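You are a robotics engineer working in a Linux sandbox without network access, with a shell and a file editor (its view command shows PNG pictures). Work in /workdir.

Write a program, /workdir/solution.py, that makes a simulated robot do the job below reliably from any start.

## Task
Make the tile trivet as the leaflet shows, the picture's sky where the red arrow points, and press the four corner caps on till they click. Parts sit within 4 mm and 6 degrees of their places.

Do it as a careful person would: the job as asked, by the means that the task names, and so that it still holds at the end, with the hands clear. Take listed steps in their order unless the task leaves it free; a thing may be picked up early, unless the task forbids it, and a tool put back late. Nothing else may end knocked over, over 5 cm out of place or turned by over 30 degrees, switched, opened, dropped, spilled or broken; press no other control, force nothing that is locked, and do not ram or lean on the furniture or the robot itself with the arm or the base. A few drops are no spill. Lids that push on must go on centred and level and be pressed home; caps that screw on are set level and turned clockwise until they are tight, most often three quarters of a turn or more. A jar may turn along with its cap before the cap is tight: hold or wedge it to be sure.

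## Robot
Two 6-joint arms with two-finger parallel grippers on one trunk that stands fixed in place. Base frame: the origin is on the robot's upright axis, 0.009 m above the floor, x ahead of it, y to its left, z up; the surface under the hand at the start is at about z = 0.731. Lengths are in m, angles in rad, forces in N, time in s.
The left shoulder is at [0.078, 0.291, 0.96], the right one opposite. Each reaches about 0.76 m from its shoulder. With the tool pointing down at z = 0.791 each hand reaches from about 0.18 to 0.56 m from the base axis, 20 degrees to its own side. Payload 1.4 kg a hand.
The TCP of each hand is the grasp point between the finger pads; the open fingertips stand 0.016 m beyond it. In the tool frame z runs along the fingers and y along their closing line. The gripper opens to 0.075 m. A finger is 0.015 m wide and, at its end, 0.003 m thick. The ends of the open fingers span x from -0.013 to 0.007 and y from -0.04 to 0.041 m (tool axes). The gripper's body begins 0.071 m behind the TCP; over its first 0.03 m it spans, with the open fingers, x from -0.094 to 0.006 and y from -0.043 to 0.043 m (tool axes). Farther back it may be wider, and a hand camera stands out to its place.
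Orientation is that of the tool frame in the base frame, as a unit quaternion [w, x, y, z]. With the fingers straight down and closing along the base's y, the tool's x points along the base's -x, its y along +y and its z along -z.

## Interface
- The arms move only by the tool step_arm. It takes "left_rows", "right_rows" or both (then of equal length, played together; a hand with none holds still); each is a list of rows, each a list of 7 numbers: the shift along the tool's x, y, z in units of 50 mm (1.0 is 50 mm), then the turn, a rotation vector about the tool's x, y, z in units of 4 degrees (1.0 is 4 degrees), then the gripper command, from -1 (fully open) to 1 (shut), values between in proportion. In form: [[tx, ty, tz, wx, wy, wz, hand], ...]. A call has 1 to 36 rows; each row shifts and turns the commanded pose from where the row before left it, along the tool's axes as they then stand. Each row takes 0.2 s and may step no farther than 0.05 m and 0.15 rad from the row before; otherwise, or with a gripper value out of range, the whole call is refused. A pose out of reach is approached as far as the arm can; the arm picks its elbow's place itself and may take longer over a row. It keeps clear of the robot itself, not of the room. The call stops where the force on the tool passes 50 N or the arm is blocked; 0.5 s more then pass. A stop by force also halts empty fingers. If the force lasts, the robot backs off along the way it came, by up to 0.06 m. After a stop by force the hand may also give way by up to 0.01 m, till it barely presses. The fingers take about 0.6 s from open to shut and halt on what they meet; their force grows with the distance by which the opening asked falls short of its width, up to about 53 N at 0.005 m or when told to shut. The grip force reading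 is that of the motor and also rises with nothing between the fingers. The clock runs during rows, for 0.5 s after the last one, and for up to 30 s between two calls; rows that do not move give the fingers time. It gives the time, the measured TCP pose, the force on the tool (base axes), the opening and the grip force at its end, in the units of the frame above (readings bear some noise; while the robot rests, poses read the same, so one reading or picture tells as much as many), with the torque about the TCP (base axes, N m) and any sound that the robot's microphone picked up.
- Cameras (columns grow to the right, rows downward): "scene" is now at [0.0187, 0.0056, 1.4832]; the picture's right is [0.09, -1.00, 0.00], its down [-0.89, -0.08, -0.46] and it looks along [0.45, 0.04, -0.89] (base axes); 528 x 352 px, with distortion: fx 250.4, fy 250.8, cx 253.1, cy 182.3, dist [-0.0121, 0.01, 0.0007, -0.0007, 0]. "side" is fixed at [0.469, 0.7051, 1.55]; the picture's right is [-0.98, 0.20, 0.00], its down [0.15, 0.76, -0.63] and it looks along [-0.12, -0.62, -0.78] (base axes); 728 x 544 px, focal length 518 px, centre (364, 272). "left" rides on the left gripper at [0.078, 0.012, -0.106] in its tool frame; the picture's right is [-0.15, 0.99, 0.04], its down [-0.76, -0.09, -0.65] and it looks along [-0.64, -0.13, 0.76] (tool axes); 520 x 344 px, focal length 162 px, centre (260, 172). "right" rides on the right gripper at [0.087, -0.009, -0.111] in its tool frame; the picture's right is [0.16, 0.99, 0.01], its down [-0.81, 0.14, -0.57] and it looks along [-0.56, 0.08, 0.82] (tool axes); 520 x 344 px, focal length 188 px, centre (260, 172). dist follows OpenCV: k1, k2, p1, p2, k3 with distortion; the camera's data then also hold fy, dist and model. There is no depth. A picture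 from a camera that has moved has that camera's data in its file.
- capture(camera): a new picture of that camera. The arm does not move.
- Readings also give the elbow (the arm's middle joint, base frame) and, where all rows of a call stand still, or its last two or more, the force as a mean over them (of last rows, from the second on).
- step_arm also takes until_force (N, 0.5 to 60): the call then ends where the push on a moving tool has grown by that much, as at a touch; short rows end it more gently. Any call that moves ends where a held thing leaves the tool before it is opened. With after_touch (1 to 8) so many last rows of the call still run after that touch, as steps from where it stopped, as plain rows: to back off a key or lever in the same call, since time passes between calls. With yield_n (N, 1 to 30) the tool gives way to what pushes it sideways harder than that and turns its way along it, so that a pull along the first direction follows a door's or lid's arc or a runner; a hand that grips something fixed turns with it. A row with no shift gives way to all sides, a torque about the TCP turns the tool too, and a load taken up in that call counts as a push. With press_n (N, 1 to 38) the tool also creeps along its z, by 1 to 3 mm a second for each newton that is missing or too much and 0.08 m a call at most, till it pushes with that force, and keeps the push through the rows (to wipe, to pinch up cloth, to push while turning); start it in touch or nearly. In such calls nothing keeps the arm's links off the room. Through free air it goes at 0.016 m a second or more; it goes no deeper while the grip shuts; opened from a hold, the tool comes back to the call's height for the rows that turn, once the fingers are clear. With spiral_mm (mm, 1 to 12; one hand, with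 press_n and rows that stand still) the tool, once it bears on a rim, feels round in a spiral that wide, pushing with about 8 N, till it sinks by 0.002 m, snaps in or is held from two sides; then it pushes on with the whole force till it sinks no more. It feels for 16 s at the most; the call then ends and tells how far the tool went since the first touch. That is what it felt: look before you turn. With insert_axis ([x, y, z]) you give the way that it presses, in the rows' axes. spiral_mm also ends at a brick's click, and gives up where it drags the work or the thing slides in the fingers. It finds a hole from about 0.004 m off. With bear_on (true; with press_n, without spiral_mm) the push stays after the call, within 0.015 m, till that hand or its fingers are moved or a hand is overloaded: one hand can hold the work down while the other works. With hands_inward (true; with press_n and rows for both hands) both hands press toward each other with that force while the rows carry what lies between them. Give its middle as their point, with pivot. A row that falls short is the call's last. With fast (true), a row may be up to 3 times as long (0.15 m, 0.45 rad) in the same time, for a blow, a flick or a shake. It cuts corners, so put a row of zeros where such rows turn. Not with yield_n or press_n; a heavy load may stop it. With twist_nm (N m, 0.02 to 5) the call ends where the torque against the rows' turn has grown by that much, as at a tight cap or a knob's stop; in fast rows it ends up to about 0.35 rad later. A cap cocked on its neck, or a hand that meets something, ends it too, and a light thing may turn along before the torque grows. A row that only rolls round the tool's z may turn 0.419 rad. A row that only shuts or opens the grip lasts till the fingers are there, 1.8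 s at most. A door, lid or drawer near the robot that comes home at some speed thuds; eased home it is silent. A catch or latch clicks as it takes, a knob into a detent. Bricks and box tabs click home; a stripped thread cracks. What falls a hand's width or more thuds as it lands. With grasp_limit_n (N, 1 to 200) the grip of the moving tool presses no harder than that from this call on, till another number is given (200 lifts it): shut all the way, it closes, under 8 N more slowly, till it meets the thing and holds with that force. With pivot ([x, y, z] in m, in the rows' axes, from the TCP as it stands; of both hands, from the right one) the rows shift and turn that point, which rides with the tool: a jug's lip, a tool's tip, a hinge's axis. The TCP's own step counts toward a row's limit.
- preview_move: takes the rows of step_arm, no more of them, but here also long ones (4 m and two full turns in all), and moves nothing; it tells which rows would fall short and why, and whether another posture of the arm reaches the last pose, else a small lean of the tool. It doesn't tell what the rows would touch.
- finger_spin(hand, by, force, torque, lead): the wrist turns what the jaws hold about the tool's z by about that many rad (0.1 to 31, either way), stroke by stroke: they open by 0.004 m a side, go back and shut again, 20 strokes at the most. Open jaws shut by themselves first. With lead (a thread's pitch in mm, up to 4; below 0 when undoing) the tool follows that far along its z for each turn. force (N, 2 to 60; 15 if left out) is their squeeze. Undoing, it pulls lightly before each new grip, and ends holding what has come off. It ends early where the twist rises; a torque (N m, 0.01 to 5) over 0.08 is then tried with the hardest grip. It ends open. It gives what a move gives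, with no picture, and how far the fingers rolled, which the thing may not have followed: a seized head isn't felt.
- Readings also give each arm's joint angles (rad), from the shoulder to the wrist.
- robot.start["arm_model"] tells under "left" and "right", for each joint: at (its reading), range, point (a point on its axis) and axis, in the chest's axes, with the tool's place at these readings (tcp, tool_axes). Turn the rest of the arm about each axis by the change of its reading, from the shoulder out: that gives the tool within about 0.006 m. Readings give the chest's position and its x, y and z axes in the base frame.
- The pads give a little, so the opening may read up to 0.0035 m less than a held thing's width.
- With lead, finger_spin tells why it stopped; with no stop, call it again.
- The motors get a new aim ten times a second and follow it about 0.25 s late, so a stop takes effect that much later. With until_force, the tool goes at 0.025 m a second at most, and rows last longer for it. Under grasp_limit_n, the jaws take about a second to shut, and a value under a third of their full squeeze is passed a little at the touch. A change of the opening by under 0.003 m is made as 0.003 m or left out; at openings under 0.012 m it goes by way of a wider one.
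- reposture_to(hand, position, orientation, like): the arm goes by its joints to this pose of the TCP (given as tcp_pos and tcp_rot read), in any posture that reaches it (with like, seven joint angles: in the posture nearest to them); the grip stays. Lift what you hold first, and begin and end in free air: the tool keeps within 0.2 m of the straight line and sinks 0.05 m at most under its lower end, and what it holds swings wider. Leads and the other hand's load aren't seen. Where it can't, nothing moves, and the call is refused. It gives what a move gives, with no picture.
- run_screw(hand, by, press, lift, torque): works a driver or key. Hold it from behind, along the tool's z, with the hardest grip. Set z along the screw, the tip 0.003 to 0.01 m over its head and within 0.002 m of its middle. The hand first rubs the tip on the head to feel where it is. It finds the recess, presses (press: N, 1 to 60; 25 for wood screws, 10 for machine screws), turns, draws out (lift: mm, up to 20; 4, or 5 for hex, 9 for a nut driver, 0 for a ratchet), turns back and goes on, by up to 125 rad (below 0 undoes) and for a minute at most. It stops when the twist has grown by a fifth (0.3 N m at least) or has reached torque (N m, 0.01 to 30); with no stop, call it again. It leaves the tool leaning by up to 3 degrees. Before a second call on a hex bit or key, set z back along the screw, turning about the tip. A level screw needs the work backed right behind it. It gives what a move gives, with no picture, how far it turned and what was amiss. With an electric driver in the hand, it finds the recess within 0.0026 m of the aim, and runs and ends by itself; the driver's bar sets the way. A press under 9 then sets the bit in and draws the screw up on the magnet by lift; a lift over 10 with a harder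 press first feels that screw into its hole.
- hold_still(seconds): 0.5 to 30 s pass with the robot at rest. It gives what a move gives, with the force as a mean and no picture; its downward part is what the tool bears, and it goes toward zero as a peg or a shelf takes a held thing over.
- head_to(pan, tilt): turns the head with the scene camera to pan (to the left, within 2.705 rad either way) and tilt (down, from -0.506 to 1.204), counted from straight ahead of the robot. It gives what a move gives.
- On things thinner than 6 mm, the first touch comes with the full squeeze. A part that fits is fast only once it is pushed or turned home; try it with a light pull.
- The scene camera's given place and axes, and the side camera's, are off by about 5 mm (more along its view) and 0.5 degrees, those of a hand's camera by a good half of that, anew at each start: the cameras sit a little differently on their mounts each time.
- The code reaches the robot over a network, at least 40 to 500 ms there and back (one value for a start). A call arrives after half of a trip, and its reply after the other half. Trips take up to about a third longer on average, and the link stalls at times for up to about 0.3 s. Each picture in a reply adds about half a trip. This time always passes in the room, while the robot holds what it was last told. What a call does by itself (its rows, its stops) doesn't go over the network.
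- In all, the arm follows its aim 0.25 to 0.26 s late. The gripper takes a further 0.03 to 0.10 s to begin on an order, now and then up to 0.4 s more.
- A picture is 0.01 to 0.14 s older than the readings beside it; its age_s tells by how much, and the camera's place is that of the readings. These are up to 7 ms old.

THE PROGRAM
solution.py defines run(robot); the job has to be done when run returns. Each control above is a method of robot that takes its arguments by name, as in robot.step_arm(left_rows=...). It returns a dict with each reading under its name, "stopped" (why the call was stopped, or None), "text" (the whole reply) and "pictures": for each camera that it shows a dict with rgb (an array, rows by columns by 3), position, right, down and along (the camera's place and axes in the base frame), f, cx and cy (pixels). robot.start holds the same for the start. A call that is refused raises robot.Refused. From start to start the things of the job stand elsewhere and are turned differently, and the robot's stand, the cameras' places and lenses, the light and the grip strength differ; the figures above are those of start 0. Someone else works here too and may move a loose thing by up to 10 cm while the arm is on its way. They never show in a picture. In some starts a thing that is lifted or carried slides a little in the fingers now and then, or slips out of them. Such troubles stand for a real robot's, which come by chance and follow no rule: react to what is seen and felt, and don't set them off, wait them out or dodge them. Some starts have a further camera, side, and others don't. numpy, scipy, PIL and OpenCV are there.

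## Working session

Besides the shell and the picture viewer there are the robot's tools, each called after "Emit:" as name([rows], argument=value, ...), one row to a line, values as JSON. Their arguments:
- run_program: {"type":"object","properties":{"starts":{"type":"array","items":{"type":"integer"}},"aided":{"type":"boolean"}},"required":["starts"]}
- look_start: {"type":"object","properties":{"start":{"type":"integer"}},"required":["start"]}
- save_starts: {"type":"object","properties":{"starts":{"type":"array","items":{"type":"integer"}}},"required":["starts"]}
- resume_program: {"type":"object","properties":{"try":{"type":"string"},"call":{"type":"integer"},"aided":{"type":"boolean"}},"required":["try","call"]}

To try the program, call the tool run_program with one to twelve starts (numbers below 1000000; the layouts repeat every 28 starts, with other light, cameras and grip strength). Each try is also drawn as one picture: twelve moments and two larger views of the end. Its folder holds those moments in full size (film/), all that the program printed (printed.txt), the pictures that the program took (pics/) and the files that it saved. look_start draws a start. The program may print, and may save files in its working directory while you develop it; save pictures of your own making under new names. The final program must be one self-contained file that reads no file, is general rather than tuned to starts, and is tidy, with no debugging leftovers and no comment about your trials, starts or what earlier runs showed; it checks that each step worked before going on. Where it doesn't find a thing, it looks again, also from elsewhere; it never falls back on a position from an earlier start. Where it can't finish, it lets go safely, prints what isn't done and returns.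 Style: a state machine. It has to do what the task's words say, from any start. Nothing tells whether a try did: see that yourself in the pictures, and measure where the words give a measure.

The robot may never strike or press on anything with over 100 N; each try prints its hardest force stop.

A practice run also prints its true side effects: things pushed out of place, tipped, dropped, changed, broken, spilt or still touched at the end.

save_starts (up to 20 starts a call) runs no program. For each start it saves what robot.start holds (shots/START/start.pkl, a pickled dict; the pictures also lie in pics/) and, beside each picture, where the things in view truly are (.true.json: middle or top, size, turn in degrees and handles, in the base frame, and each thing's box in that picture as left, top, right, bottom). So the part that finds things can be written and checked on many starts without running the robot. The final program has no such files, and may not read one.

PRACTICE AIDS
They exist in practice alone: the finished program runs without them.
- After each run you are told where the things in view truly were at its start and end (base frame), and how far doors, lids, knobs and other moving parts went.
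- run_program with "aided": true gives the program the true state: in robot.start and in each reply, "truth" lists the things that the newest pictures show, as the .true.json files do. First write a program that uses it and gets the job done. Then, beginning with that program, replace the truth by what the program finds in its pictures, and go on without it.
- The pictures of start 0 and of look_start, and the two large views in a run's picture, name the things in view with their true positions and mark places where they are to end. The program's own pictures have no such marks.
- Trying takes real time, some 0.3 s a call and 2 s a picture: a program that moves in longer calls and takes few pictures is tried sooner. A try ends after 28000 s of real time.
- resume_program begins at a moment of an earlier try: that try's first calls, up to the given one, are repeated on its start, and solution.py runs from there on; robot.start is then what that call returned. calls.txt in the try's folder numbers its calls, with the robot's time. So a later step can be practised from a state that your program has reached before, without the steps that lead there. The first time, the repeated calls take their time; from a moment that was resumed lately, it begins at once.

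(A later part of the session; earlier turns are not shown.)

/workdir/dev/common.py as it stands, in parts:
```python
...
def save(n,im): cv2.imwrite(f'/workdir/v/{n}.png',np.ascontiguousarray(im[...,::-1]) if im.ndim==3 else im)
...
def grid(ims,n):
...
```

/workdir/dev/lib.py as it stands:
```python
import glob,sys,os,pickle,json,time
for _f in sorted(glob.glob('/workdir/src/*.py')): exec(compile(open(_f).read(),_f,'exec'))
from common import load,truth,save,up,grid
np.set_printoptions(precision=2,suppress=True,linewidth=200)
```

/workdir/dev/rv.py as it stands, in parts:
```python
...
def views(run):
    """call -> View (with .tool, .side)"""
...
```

Emit:
run_program(starts=[13,22,3,14], aided=true)

```text
start 13: the program ran to its end; ended at 247 s after 161 calls; force stops 0; side effects: none; picture: runs/022_start13/film.png
truly, at the start (base frame, m): trivet board middle [0.517, -0.186, 0.765], turned -103.0 degrees; short rail middle [0.427, 0.1, 0.754], turned -89.0 degrees; long rail middle [0.336, -0.096, 0.754], turned -97.0 degrees; short rail middle [0.287, -0.446, 0.754], turned 54.0 degrees; long rail middle [0.384, -0.158, 0.754], turned -95.0 degrees; sun tile middle [0.655, 0.169, 0.752], turned 55.0 degrees; cloud tile middle [0.486, -0.613, 0.752], turned -130.0 degrees; balloon tile middle [0.407, -0.377, 0.752], turned 156.0 degrees; birds tile middle [0.65, 0.059, 0.752], turned 60.0 degrees; peak tile middle [0.558, 0.024, 0.752], turned -58.0 degrees; ridge tile middle [0.762, 0.052, 0.752], turned -112.0 degrees; basket tile middle [0.539, -0.494, 0.752], turned 60.0 degrees; house tile middle [0.411, -0.502, 0.752], turned -143.0 degrees; swan tile middle [0.455, 0.238, 0.752], turned 67.0 degrees; boat tile middle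 [0.778, 0.164, 0.752], turned -68.0 degrees; fir tile middle [0.559, -0.398, 0.752], turned 22.0 degrees
truly, at the end (base frame, m): trivet board middle [0.517, -0.186, 0.765], turned -103.0 degrees; short rail middle [0.427, 0.1, 0.754], turned -89.0 degrees; long rail middle [0.336, -0.096, 0.754], turned -97.0 degrees; short rail middle [0.287, -0.446, 0.754], turned 54.0 degrees; long rail middle [0.384, -0.158, 0.754], turned -95.0 degrees; sun tile middle [0.655, 0.169, 0.752], turned 55.0 degrees; cloud tile middle [0.486, -0.613, 0.752], turned -130.0 degrees; balloon tile middle [0.407, -0.377, 0.752], turned 156.0 degrees; birds tile middle [0.65, 0.059, 0.752], turned 60.0 degrees; peak tile middle [0.558, 0.024, 0.752], turned -58.0 degrees; ridge tile middle [0.708, 0.146, 0.752], turned -113.0 degrees; basket tile middle [0.539, -0.494, 0.752], turned 60.0 degrees; house tile middle [0.411, -0.502, 0.752], turned -143.0 degrees; swan tile middle [0.455, 0.238, 0.752], turned 67.0 degrees; boat tile middle [0.693, 0.237, 0.752], turned -68.0 degrees; fir tile middle [0.559, -0.398, 0.752], turned 22.0 degrees

start 22: the program ran to its end; ended at 223 s after 135 calls; force stops 0; side effects: none; picture: runs/022_start22/film.png
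truly, at the start (base frame, m): trivet board middle [0.469, 0.119, 0.752], turned -83.0 degrees; short rail middle [0.617, 0.227, 0.741], turned 79.0 degrees; long rail middle [0.356, -0.198, 0.741], turned 89.0 degrees; short rail middle [0.271, 0.163, 0.741], turned 92.0 degrees; long rail middle [0.336, 0.092, 0.741], turned -81.0 degrees; sun tile middle [0.284, 0.325, 0.739], turned 37.0 degrees; cloud tile middle [0.536, 0.428, 0.739], turned -164.0 degrees; balloon tile middle [0.402, 0.393, 0.739], turned 81.0 degrees; birds tile middle [0.579, -0.283, 0.739], turned -48.0 degrees; peak tile middle [0.302, 0.407, 0.739], turned -96.0 degrees; ridge tile middle [0.451, -0.067, 0.739], turned -80.0 degrees; basket tile middle [0.59, -0.071, 0.739], turned 36.0 degrees; house tile middle [0.428, -0.198, 0.739], turned 99.0 degrees; swan tile middle [0.262, -0.069, 0.739], turned 84.0 degrees; boat tile middle [0.385, -0.351, 0.739], turned 18.0 degrees; fir tile middle [0.444, 0.31, 0.739], turned -47.0 degrees
truly, at the end (base frame, m): trivet board middle [0.469, 0.119, 0.752], turned -83.0 degrees; short rail middle [0.601, 0.309, 0.741], turned 78.0 degrees; long rail middle [0.356, -0.198, 0.741], turned 89.0 degrees; short rail middle [0.271, 0.163, 0.741], turned 92.0 degrees; long rail middle [0.336, 0.092, 0.741], turned -81.0 degrees; sun tile middle [0.284, 0.325, 0.739], turned 37.0 degrees; cloud tile middle [0.536, 0.428, 0.739], turned -164.0 degrees; balloon tile middle [0.402, 0.393, 0.739], turned 81.0 degrees; birds tile middle [0.579, -0.283, 0.739], turned -48.0 degrees; peak tile middle [0.302, 0.407, 0.739], turned -96.0 degrees; ridge tile middle [0.451, -0.067, 0.739], turned -80.0 degrees; basket tile middle [0.59, -0.071, 0.739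], turned 36.0 degrees; house tile middle [0.428, -0.198, 0.739], turned 99.0 degrees; swan tile middle [0.262, -0.069, 0.739], turned 84.0 degrees; boat tile middle [0.385, -0.351, 0.739], turned 18.0 degrees; fir tile middle [0.444, 0.31, 0.739], turned -47.0 degrees
the cap is not where it was seen

start 3: the program ran to its end; ended at 333 s after 209 calls; force stops 0; side effects: none; picture: runs/022_start3/film.png
truly, at the start (base frame, m): trivet board middle [0.524, 0.058, 0.748], turned -51.0 degrees; short rail middle [0.361, -0.172, 0.738], turned 125.0 degrees; long rail middle [0.281, 0.202, 0.738], turned 123.0 degrees; short rail middle [0.617, -0.265, 0.738], turned -45.0 degrees; long rail middle [0.357, -0.074, 0.738], turned -52.0 degrees; sun tile middle [0.226, 0.138, 0.736], turned -135.0 degrees; cloud tile middle [0.546, -0.354, 0.736], turned 158.0 degrees; balloon tile middle [0.738, -0.308, 0.736], turned 141.0 degrees; birds tile middle [0.628, -0.407, 0.736], turned -78.0 degrees; peak tile middle [0.369, 0.208, 0.736], turned -154.0 degrees; ridge tile middle [0.651, -0.217, 0.736], turned 91.0 degrees; basket tile middle [0.326, 0.372, 0.736], turned -104.0 degrees; house tile middle [0.405, 0.416, 0.736], turned -3.0 degrees; swan tile middle [0.488, 0.343, 0.736], turned 74.0 degrees; boat tile middle [0.775, -0.205, 0.736], turned -67.0 degrees; fir tile middle [0.315, 0.295, 0.736], turned -115.0 degrees
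truly, at the end (base frame, m): trivet board middle [0.524, 0.058, 0.748], turned -51.0 degrees; short rail middle [0.361, -0.172, 0.738], turned 125.0 degrees; long rail middle [0.281, 0.202, 0.738], turned 123.0 degrees; short rail middle [0.617, -0.265, 0.738], turned -45.0 degrees; long rail middle [0.357, -0.074, 0.738], turned -52.0 degrees; sun tile middle [0.226, 0.138, 0.736], turned -135.0 degrees; cloud tile middle [0.546, -0.354, 0.736], turned 158.0 degrees; balloon tile middle [0.689, -0.27, 0.736], turned 140.0 degrees; birds tile middle [0.628, -0.407, 0.736], turned -78.0 degrees; peak tile middle [0.369, 0.208, 0.736], turned -154.0 degrees; ridge tile middle [0.651, -0.217, 0.736], turned 91.0 degrees; basket tile middle [0.326, 0.372, 0.736], turned -104.0 degrees; house tile middle [0.405, 0.416, 0.736], turned -3.0 degrees; swan tile middle [0.488, 0.343, 0.736], turned 74.0 degrees; boat tile middle [0.708, -0.208, 0.736], turned -67.0 degrees; fir tile middle [0.315, 0.295, 0.736], turned -115.0 degrees
something is in the hand's way
something is in the hand's way
something is in the hand's way

start 14: the program crashed; ended at 109 s after 84 calls; force stops 0; side effects: none; picture: runs/022_start14/film.png
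truly, at the start (base frame, m): trivet board middle [0.537, -0.007, 0.759], turned -77.0 degrees; short rail middle [0.393, 0.236, 0.748], turned -86.0 degrees; long rail middle [0.307, -0.034, 0.748], turned -100.0 degrees; short rail middle [0.394, -0.046, 0.748], turned 87.0 degrees; long rail middle [0.472, -0.271, 0.748], turned 86.0 degrees; sun tile middle [0.279, 0.223, 0.746], turned -5.0 degrees; cloud tile middle [0.533, -0.226, 0.746], turned 100.0 degrees; balloon tile middle [0.61, -0.162, 0.746], turned -102.0 degrees; birds tile middle [0.386, -0.344, 0.746], turned -21.0 degrees; peak tile middle [0.543, -0.475, 0.746], turned 35.0 degrees; ridge tile middle [0.571, -0.333, 0.746], turned -105.0 degrees; basket tile middle [0.662, 0.285, 0.746], turned 166.0 degrees; house tile middle [0.461, 0.313, 0.746], turned 115.0 degrees; swan tile middle [0.758, 0.354, 0.746], turned 159.0 degrees; boat tile middle [0.519, 0.358, 0.746], turned -71.0 degrees; fir tile middle [0.492, 0.218, 0.746], turned 33.0 degrees
truly, at the end (base frame, m): trivet board middle [0.537, -0.007, 0.759], turned -77.0 degrees; short rail middle [0.393, 0.236, 0.748], turned -86.0 degrees; long rail middle [0.307, -0.034, 0.748], turned -100.0 degrees; short rail middle [0.394, -0.046, 0.748], turned 87.0 degrees; long rail middle [0.472, -0.271, 0.748], turned 86.0 degrees; sun tile middle [0.279, 0.223, 0.746], turned -5.0 degrees; cloud tile middle [0.533, -0.226, 0.746], turned 100.0 degrees; balloon tile middle [0.61, -0.162, 0.746], turned -102.0 degrees; birds tile middle [0.386, -0.344, 0.746], turned -21.0 degrees; peak tile middle [0.543, -0.475, 0.746], turned 35.0 degrees; ridge tile middle [0.571, -0.333, 0.746], turned -105.0 degrees; basket tile middle [0.662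, 0.285, 0.746], turned 166.0 degrees; house tile middle [0.461, 0.313, 0.746], turned 115.0 degrees; swan tile middle [0.758, 0.354, 0.746], turned 159.0 degrees; boat tile middle [0.519, 0.358, 0.746], turned -71.0 degrees; fir tile middle [0.492, 0.218, 0.746], turned 33.0 degrees
Traceback (most recent call last):
  File "solution.py", line 1924, in run
    job=Job(rob); job.measure_up(); job.survey(); _state('plan')(job); T=job.table
                  ~~~~~~~~~~~~~~^^
  File "solution.py", line 1851, in g
    try: r=f(s,*a,**k)
           ~^^^^^^^^^^
  File "solution.py", line 1640, in measure_up
    raise Setback("too few good views of the board")
<run_path>.Setback: too few good views of the board
```

```bash
cd /workdir && for r in 13 22 3; do echo == $r; ./lg 022_start$r 0 9999 'DRAGGED|PRINT|STATE +move|press|nudge|!!'; done; ./lg 022_start14 0 99 'fit|travel|search'
```

```text
== 13
89 STATE move 10.21 left tile 2 of row 2 [758 46] -114 -> [708 132.6] -114 tilt -0.0
98 press 3.0 [-0.3 -0.2 -1.1] [-0.1 0.1 0] [2.2 -0.2 2.7] 0.0 False
99 nudge [-54 93.5 0] -> [-53.7 95.4 0] [-0.6 -0.1 0.8] [0.2 0 2.5]
100 press 0 [1.9 0.4 3.6] [0.2 -0.3 0.2] [0.2 0 -1.4] 0.0 False
106 DRAGGED tile 2 of row 2 [758 46 752.8] [708 132.6 752.8] [706 140.3 753.5] 0.82 lean 57.02
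106 STATE move 10.02 left tile 2 of row 3 [774 158] -69 -> [697.4 222.3] -69 tilt -0.0
115 press 3.0 [-1.5 0.1 -1.1] [-0.1 0.2 0] [-0.3 -0.9 2.9] 0.0 False
116 nudge [-82.7 69.4 0] -> [-82.9 72.6 0.3] [-1.3 -0.8 0.7] [0.8 -1.4 1.6]
117 press 0 [-0.3 1 2.3] [0.2 -0.2 0.2] [0.4 -0.1 -0.1] 0.0 False
123 DRAGGED tile 2 of row 3 [774 158 752.8] [697.4 222.3 752.8] [691.9 229.7 753.1] 0.68 lean 57.0
123 STATE move 4.12 right cap [662 -22] 0 -> [605.6 -42.5] 0 tilt -0.0
138 nudge [-63.9 -23.3 0] -> [-61.1 -23.3 3.5] [-0.5 -0.1 -0.2] [0.3 -0.1 0.2]
139 press 0 [-0.1 0 -0.3] [0 0 0] [0.8 0.5 1] 0.0 False
146 DRAGGED cap [662 -22 752.8] [605.6 -42.5 752.8] [601.9 -47.4 752.8] 0.8 lean 42.0
146 STATE move 0.35 left cap [506 98] 0 -> [490.7 110.9] 0 tilt -0.0
154 nudge [-21.4 18 0] -> [-22.6 19.6 -1.8] [-0.4 0.2 0.1] [1.8 -1.9 -0.6]
155 press 0 [-0.1 0.1 -0.4] [-0.1 0.1 0] [0.9 0.1 -0.5] 0.0 False
161 DRAGGED cap [506 98 752.8] [490.7 110.9 752.8] [481.4 123.6 752.8] 0.91 lean 5.0
== 22
89 STATE move 1.47 left short rail [610.6 228.9] 79 -> [596.7 307.7] 79 tilt -0.0
98 press 3.0 [-0.2 0.8 -2.1] [0.1 -0.2 0] [-2.1 0.6 1.6] 0.0 False
99 nudge [-15.3 86.7 0] -> [-17.3 84 0.5] [-0.4 0.3 0.2] [1 -0.4 3.2]
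100 press 0 [2.1 2.7 1.6] [0.6 -0.1 -0.2] [1 -0.3 -0.8] 0.0 False
106 DRAGGED short rail [610.6 228.9 735] [596.7 307.7 735] [595.3 309.9 734.4] 0.68 lean 4.65
106 STATE move 0.37 left cap [518 338] 0 -> [538 338] 0 tilt -0.0
119 nudge [28 0 0] -> [27.5 -0.2 0] [-0.1 0 -0.2] [-4.1 0 1]
120 press 0 [0.5 0.1 0.2] [0.2 0 0] [-1.7 0.6 0.8] 0.0 False
126 DRAGGED cap [518 338 735] [538 338 735] [549.4 341.3 735] 0.76 lean 5.0
126 STATE move 0.39 left cap [174 546] 0 -> [192.8 552.8] 0 tilt -0.0
129 PRINT the cap is not where it was seen
135 DRAGGED cap [174 546 735] [192.8 552.8 735] [549 342 735] 0.78 lean 5.0
== 3
89 STATE move 5.28 right tile 3 of row 1 [731.9 -312.1] 141 -> [685.9 -273.6] 141 tilt -0.0
97 press 3.0 [-0.3 -0.1 -2.2] [0.5 -0.2 0.1] [0.1 -0.4 4.7] 0.0 False
98 nudge [-52.1 43.7 0] -> [-48.7 38.5 1.6] [-0.5 -0.8 1] [0.6 -0.4 2.5]
99 press 0 [-1.3 2.3 2.6] [0.4 0.5 0.2] [0.5 -0.3 -0.8] 0.0 False
105 DRAGGED tile 3 of row 1 [731.9 -312.1 731.3] [685.9 -273.6 731.3] [683.4 -275.6 731] 0.82 lean 41.96
105 STATE move 6.17 right tile 2 of row 3 [770 -210] -63 -> [710 -210] -63 tilt -0.0
117 press 3.0 [-1.5 0.1 -2.4] [0.1 0.1 0] [0.7 -0.1 5.7] 0.0 False
118 nudge [-68 0 0] -> [-70.8 -2.1 1.5] [1.5 -0.2 -0.4] [3.8 0.3 1.9]
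119 press 0 [-0.3 -0.3 1.7] [-0.1 -0.7 0] [0.5 -0.4 0.8] 0.0 False
126 DRAGGED tile 2 of row 3 [770 -210 731.3] [710 -210 731.3] [701.7 -211.6 731] 0.64 lean 49.95
126 STATE move 7.05 right cap [729 -57] 0 -> [652.4 -121.3] 0 tilt -0.0
142 PRINT something is in the hand's way
150 DRAGGED cap [729 -57 731.3] [652.4 -121.3 731.3] [721.5 -58.7 731.3] 0.65 lean 50.0
150 STATE move 5.75 right cap [719.5 -60.7] 0 -> [658.2 -112.1] 0 tilt 0.0
164 PRINT something is in the hand's way
172 DRAGGED cap [719.5 -60.7 731.3] [658.2 -112.1 731.3] [713.7 -65.6 731.3] 0.62 lean 50.0
172 STATE move 6.27 right cap [722.4 -54.5] 7 -> [661.1 -105.9] 7 tilt 0.0
184 PRINT something is in the hand's way
192 DRAGGED cap [722.4 -54.5 731.3] [661.1 -105.9 731.3] [707.1 -69.9 731.3] 0.63 lean 50.0
192 STATE move 0.37 right cap [434 -198] 0 -> [454 -198] 0 tilt -0.0
202 nudge [28 0 0] -> [27.5 -0.1 1.8] [0.2 0.4 0.3] [-1.7 0.5 0.9]
203 press 0 [0 0 0.1] [0 0 0] [-0.2 -0.9 0.4] 0.0 False
209 DRAGGED cap [434 -198 731.3] [454 -198 731.3] [462.3 -202.6 731.3] 0.78 lean 5.0
0 travel right [200 -560 976] [-1.1 0.3 1.6 1.3 0 0]
2 travel left [200 560 976] [1.1 0.3 1.6 1.3 0 0]
6 fit board [5.8 24.1 -37.8 0 0 2.9] 0.89
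8 travel left [565.6 61.6 884] [-0.3 0.9 0.9 1.1 -0.6 -1.8]
11 fit board [0.8 0.4 0.4 0.1 1.8 1] 0.95
11 travel left [435.1 117.7 897.6] [-0.4 0.4 1.6 1 -0.4 -1.8]
14 fit board [4.1 0.1 -2.4 -0.1 2 -1.2] 0.95
14 travel left [415.8 81.7 837.5] [-0.7 0.4 2 0.3 0.2 -1.7]
17 fit board [-0.8 -2.1 2.5 0.4 2.6 1.2] 0.99
17 travel left [465.9 18.1 875.2] [-0.7 1 0.8 1.3 0.1 -1.5]
20 fit board [-2.7 -1.3 7.3 0.3 2.4 0.5] 1.0
20 travel left [463.4 57.4 861.4] [-0.5 0.7 1.4 0.7 -0.1 -0.1]
23 fit board [-1.2 -1.8 0.5 0.1 1.9 1] 0.91
23 travel left [383.1 -89.5 876.7] [-1 0.8 1.1 0.9 0.2 0]
26 fit board [-0.8 -15.2 10.1 0.9 2.2 3.2] 0.91
26 travel left [477.1 144.1 836.7] [-0.2 1 1 1.3 -0.3 1]
29 fit board [-0.7 -0.2 0.8 -1.2 1.7 0.4] 0.9
29 travel left [404.2 98.4 906.3] [-0.7 0.5 1.5 1.1 0.7 1]
32 fit board [-0.4 -3.1 2.3 0 2.9 0.9] 0.98
32 travel left [568.8 -31.9 835] [-0.5 1.1 0.8 0.8 0.1 1.6]
35 fit board [0.8 -1.5 2.8 0.2 2.1 -0.8] 0.99
35 travel left [352 53.7 862.4] [-0.6 0.3 2 0.7 0.1 1.8]
38 fit board [-0.9 2.2 -1.1 0 2.3 1] 0.93
38 travel left [445.6 -34.1 870.4] [-0.8 1 0.8 1.4 0.5 1.8]
41 fit board [5.1 -7.1 6.4 0.3 2.4 0.6] 0.92
41 travel left [428.3 17.4 925] [-0.5 0.6 1.2 1.2 -0.2 1.9]
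44 fit board [1.1 0 0.6 -0.1 2 0.6] 0.96
46 travel left [200 560 976] [1.1 0.3 1.6 1.3 0 0]
48 travel right [381.4 -8.4 887.6] [0.8 0.8 1.1 1.4 -0.5 -1.9]
51 fit board [-9.9 -22 15.7 4.3 3.4 4] 0.92
51 travel right [587.8 19.1 849.2] [0.5 1.1 0.7 0.9 0 -1.8]
54 fit board [-6.1 -5.9 13.8 7.9 1.4 5.8] 1.0
54 travel right [443.4 -116.6 896.9] [0.2 0.3 2 0.4 0.3 -1.5]
57 fit board [5.5 -12.7 25.5 -2.6 -2.2 -3] 0.4
57 travel right [418.4 -67.2 898.5] [0.7 0.4 1.8 0.6 -0.5 -1.3]
60 fit board [-2.2 -22.1 18.8 -2.8 -1.9 -6.2] 0.37
60 travel right [506.3 -176.7 885.7] [0.1 1 0.8 1.4 0.3 -0.8]
63 fit board [3.1 -6.6 6 7.5 -1.3 -3.9] 0.94
63 travel right [500.4 -167.5 886.8] [0.2 0.6 1.5 0.7 0.2 -0.1]
66 fit board [13 -19.6 15.6 5.8 -1.2 -5.8] 0.53
66 travel right [463.5 -27.8 864.1] [0.6 0.8 1.2 0.9 0 -0.1]
69 fit board [0.2 -12.6 19.9 7.2 2.1 10] 0.91
69 travel right [387.5 30.3 871.1] [0.9 0.5 1.7 0.4 -0.3 0.3]
72 fit board [-6.9 18.7 -7.3 3.1 2.2 2.8] 0.32
72 travel right [568.9 -26.4 847.9] [0.5 0.8 1.4 0.3 0.4 1.1]
75 fit board [-6.7 -0.1 -3.1 3.7 4.1 0.3] 0.24
75 travel right [399.2 -68.3 925.1] [0.8 0.6 1.3 1.3 -0.2 1.6]
78 fit board [6.8 -9.6 18.3 5.6 2.9 -3.6] 1.0
78 travel right [443 -146.3 841] [0.5 0.4 2 0.4 -0.1 1.8]
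81 fit board [19.3 -15.3 17.5 -0.2 1.4 4.7] 0.38
81 travel right [517.5 -107.9 906.5] [0.3 0.8 1.1 1.1 0.7 1.8]
84 fit board [16.8 -7.1 13.5 5.9 0.9 -5] 0.42
```

```bash
cd /workdir && ./lg 022_start3 126 165 | grep -v -E 'search'; ./lg 022_start13 123 140 'go|nudge'; ./lg 022_start22 85 135 'FOUND|cap' | cut -c1-100;  grep FOUND runs/022_start22/log.txt | head -1 | cut -c400-; cd dev; python - <<'EOF'
from rv import *
ims=[]
for r,ns in ('022_start3',[89,128,130,132]),('022_start22',[89,129]):
    V=views(r)
    for n in ns:
        k=min(V,key=lambda m:abs(m-n)); im=np.zeros((352,528,3),np.uint8); a=V[k].rgb.astype(np.uint8); im[:a.shape[0],:a.shape[1]]=a[:352,:528]; ims.append(up(im,1.5))
save('a',grid(ims,2))
EOF
```

```text
126 DRAGGED tile 2 of row 3 [770 -210 731.3] [710 -210 731.3] [701.7 -211.6 731] 0.64 lean 49.95
126 STATE draw_in short rail t=204 real=187
126 STATE move 7.05 right cap [729 -57] 0 -> [652.4 -121.3] 0 tilt -0.0
126 drag
126 travel right [729.2 -56.8 788.3] [0.4 1.3 0.8 0.1 0.3 1.8]
128 go [2.9 -6.4 -5] left [-0.6 -1.1 0.1] [-0.1 0.3 0.5]
129 fit cap [0.3 0.5 0 0 0 0] 0.81
130 go [1.7 2.9 -28.9] left [-0.5 3.1 -1.6] [0.1 -0.5 -0.4]
131 fit cap [0 1.8 0 0 0 0] 0.92
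132 go [1 4.9 -1.6] left [0 0.4 0.1] [0.1 0.2 0.1]
133 fit cap [-0.3 0.4 0 0 0 0] 1.0
134 go [0.7 2.3 0.1] left [1.2 -2.4 0.4] [0 0 0.2]
135 fit cap [-0.3 0.7 0 0 0 0] 0.89
136 go [1.9 -2.7 0.4] left [-0.5 -0.6 1] [-0.1 0.2 0]
137 fit cap [0.3 0.8 0 0 0 0] 0.85
138 go [-0.2 0.3 -14] left [-0.8 -2.2 -6.1] [-0.4 -0.2 0]
139 go [-0.8 -2.2 -6.1] left [-3.8 -1.3 -4.4] [-1.1 0.1 0.5]
140 go [-3.8 -1.3 -4.4] left [-3.7 -0.5 -6.1] [-1.1 -0.1 0.6]
141 go [-3.7 -0.5 -6.1] left [-1.7 0.4 -4.6] [-0.5 0 0]
142 go [-1.7 0.4 -4.6] left [-1.7 -0.7 -4.2] [-0.7 -0.5 0.1]
142 PRINT something is in the hand's way
142 STATE recover short rail t=227 real=206
142 let_go
143 grip 6.0 5.8 [1.1 0.5 3]
144 go [0 0 25] left [7.4 2.6 22.5] [2.9 0.7 -0.5]
145 go [7.4 2.6 22.5] left [4.5 2.2 9.9] [1.6 0.2 -0.7]
146 go [4.5 2.2 9.9] left [0.1 0.3 -1.6] [0.1 -0.1 -0.1]
146 STATE survey short rail t=232 real=211
146 travel right [200 -560 976] [-1.1 0.2 1.6 1.3 0 0]
148 go [0 3.1 7.7] left [0.1 0.2 -0.1] [-0.1 0.2 0.1]
149 fit board [1.6 -1.5 0 0 0 -0.1] 0.91
150 DRAGGED cap [729 -57 731.3] [652.4 -121.3 731.3] [721.5 -58.7 731.3] 0.65 lean 50.0
150 STATE draw_in short rail t=240 real=220
150 STATE move 5.75 right cap [719.5 -60.7] 0 -> [658.2 -112.1] 0 tilt 0.0
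150 drag
150 travel right [719.7 -60.5 788.3] [0.4 1.3 0.9 0 0.3 1.8]
152 go [-0.7 -1.9 -2.6] left [-0.6 -2.8 -1.9] [-0.4 0.3 0.3]
153 fit cap [0.3 0 0 0 0 0] 0.63
154 go [1.2 0.2 -30.9] left [1.5 2.6 3.1] [0.3 -0.3 -0.4]
155 fit cap [0.7 1.8 0 0 0 0] 0.79
156 go [2.2 2.9 3.1] left [-0.6 2.6 0.6] [0 -0.1 -0.2]
157 fit cap [0.2 1.7 0 0 0 0] 0.79
158 go [-0.5 4.3 0.6] left [0.2 0.7 -0.2] [0.2 0.1 0]
159 fit cap [0.5 1.1 0 0 0 0] 0.85
160 go [0.5 1.9 -15.3] left [-1.4 -2.9 -4.4] [-0.8 -0.1 0.3]
161 go [-1.4 -2.9 -4.4] left [-2.6 -2.8 -4.9] [-0.7 0.2 0.6]
162 go [-2.6 -2.8 -4.9] left [-2.8 -1.5 -5] [-1 -0.3 0.5]
163 go [-2.8 -1.5 -5] left [-1.3 -1.2 -4] [-0.6 0.1 0.5]
164 go [-1.3 -1.2 -4] left [-1.5 -0.6 -4.4] [-0.3 0 0.2]
164 PRINT something is in the hand's way
164 STATE recover short rail t=261 real=236
164 let_go
165 grip 6.0 5.8 [2.6 -0.5 2.2]
125 go [3.7 -3.8 2.5] left [0.2 -1 -0.4] [0 0 -0.1]
127 go [-0.4 -0.1 -29.2] left [-0.5 2 0.6] [-0.4 0.1 -0.4]
129 go [-1.1 2.4 0.6] left [1.2 -1.9 3.4] [-0.2 0.3 0.4]
131 go [3 -2.3 3.4] left [-0.5 -0.8 -2.5] [0.2 -0.2 0.4]
133 go [-0.6 -0.8 -17.8] left [-0.9 2.3 -2.6] [0.3 0.2 -0.5]
134 go [-0.9 2.3 -2.6] left [-1.8 1 -1.7] [0.3 -0.1 -0.1]
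135 go [-1.8 1 -1.7] left [-1 -2.8 -1.9] [0.6 -0.1 0]
136 go [-1 -2.8 -1.9] left [-0.7 -2.8 -1.4] [0.5 -0.2 0.2]
137 go [-0.7 -2.8 -1.4] left [-1.1 0.6 -1.2] [-0.1 0.1 0]
138 nudge [-63.9 -23.3 0] -> [-61.1 -23.3 3.5] [-0.5 -0.1 -0.2] [0.3 -0.1 0.2]
140 go [0 0 30] left [7.7 3.2 12.6] [-2.3 -0.2 -0.1]
89 FOUND 1 0.68 t1r1 283,327,0 32 0.89; t2r1 534,430,0 -165 0.86; t3r1 400,397,0 84 0.92; t4r1 584,-
106 STATE move 0.37 left cap [518 338] 0 -> [538 338] 0 tilt -0.0
109 search cap [1.5 0 0] 0.89
109 fit cap [-0.1 0.3 0 0 0 0] 0.54
111 search cap [1.5 -1.5 0] 0.85
111 fit cap [0 0 0 0 0 0] 0.77
113 search cap [0 -1.5 0] 0.86
113 fit cap [-0.4 0.4 0 0 0 0] 0.78
115 search cap [1.5 -3 0] 0.87
115 fit cap [-0.4 0.6 0 0 0 0] 0.88
126 DRAGGED cap [518 338 735] [538 338 735] [549.4 341.3 735] 0.76 lean 5.0
126 STATE move 0.39 left cap [174 546] 0 -> [192.8 552.8] 0 tilt -0.0
129 search cap [9 7.5 0] 0.33
129 fit cap [-0.5 1 0 0 0 0] 0.14
129 PRINT the cap is not where it was seen
134 FOUND 1 0.68 cap 550,342,0 0 0.86
135 DRAGGED cap [174 546 735] [192.8 552.8 735] [549 342 735] 0.78 lean 5.0
1 0.83; long rail 333,94,0 -80 0.80; cap 277,-202,0 0 0.95; cap 245,-126,0 0 0.95; cap 518,338,0 0 0.85; cap 173,545,0 0 0.68
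```

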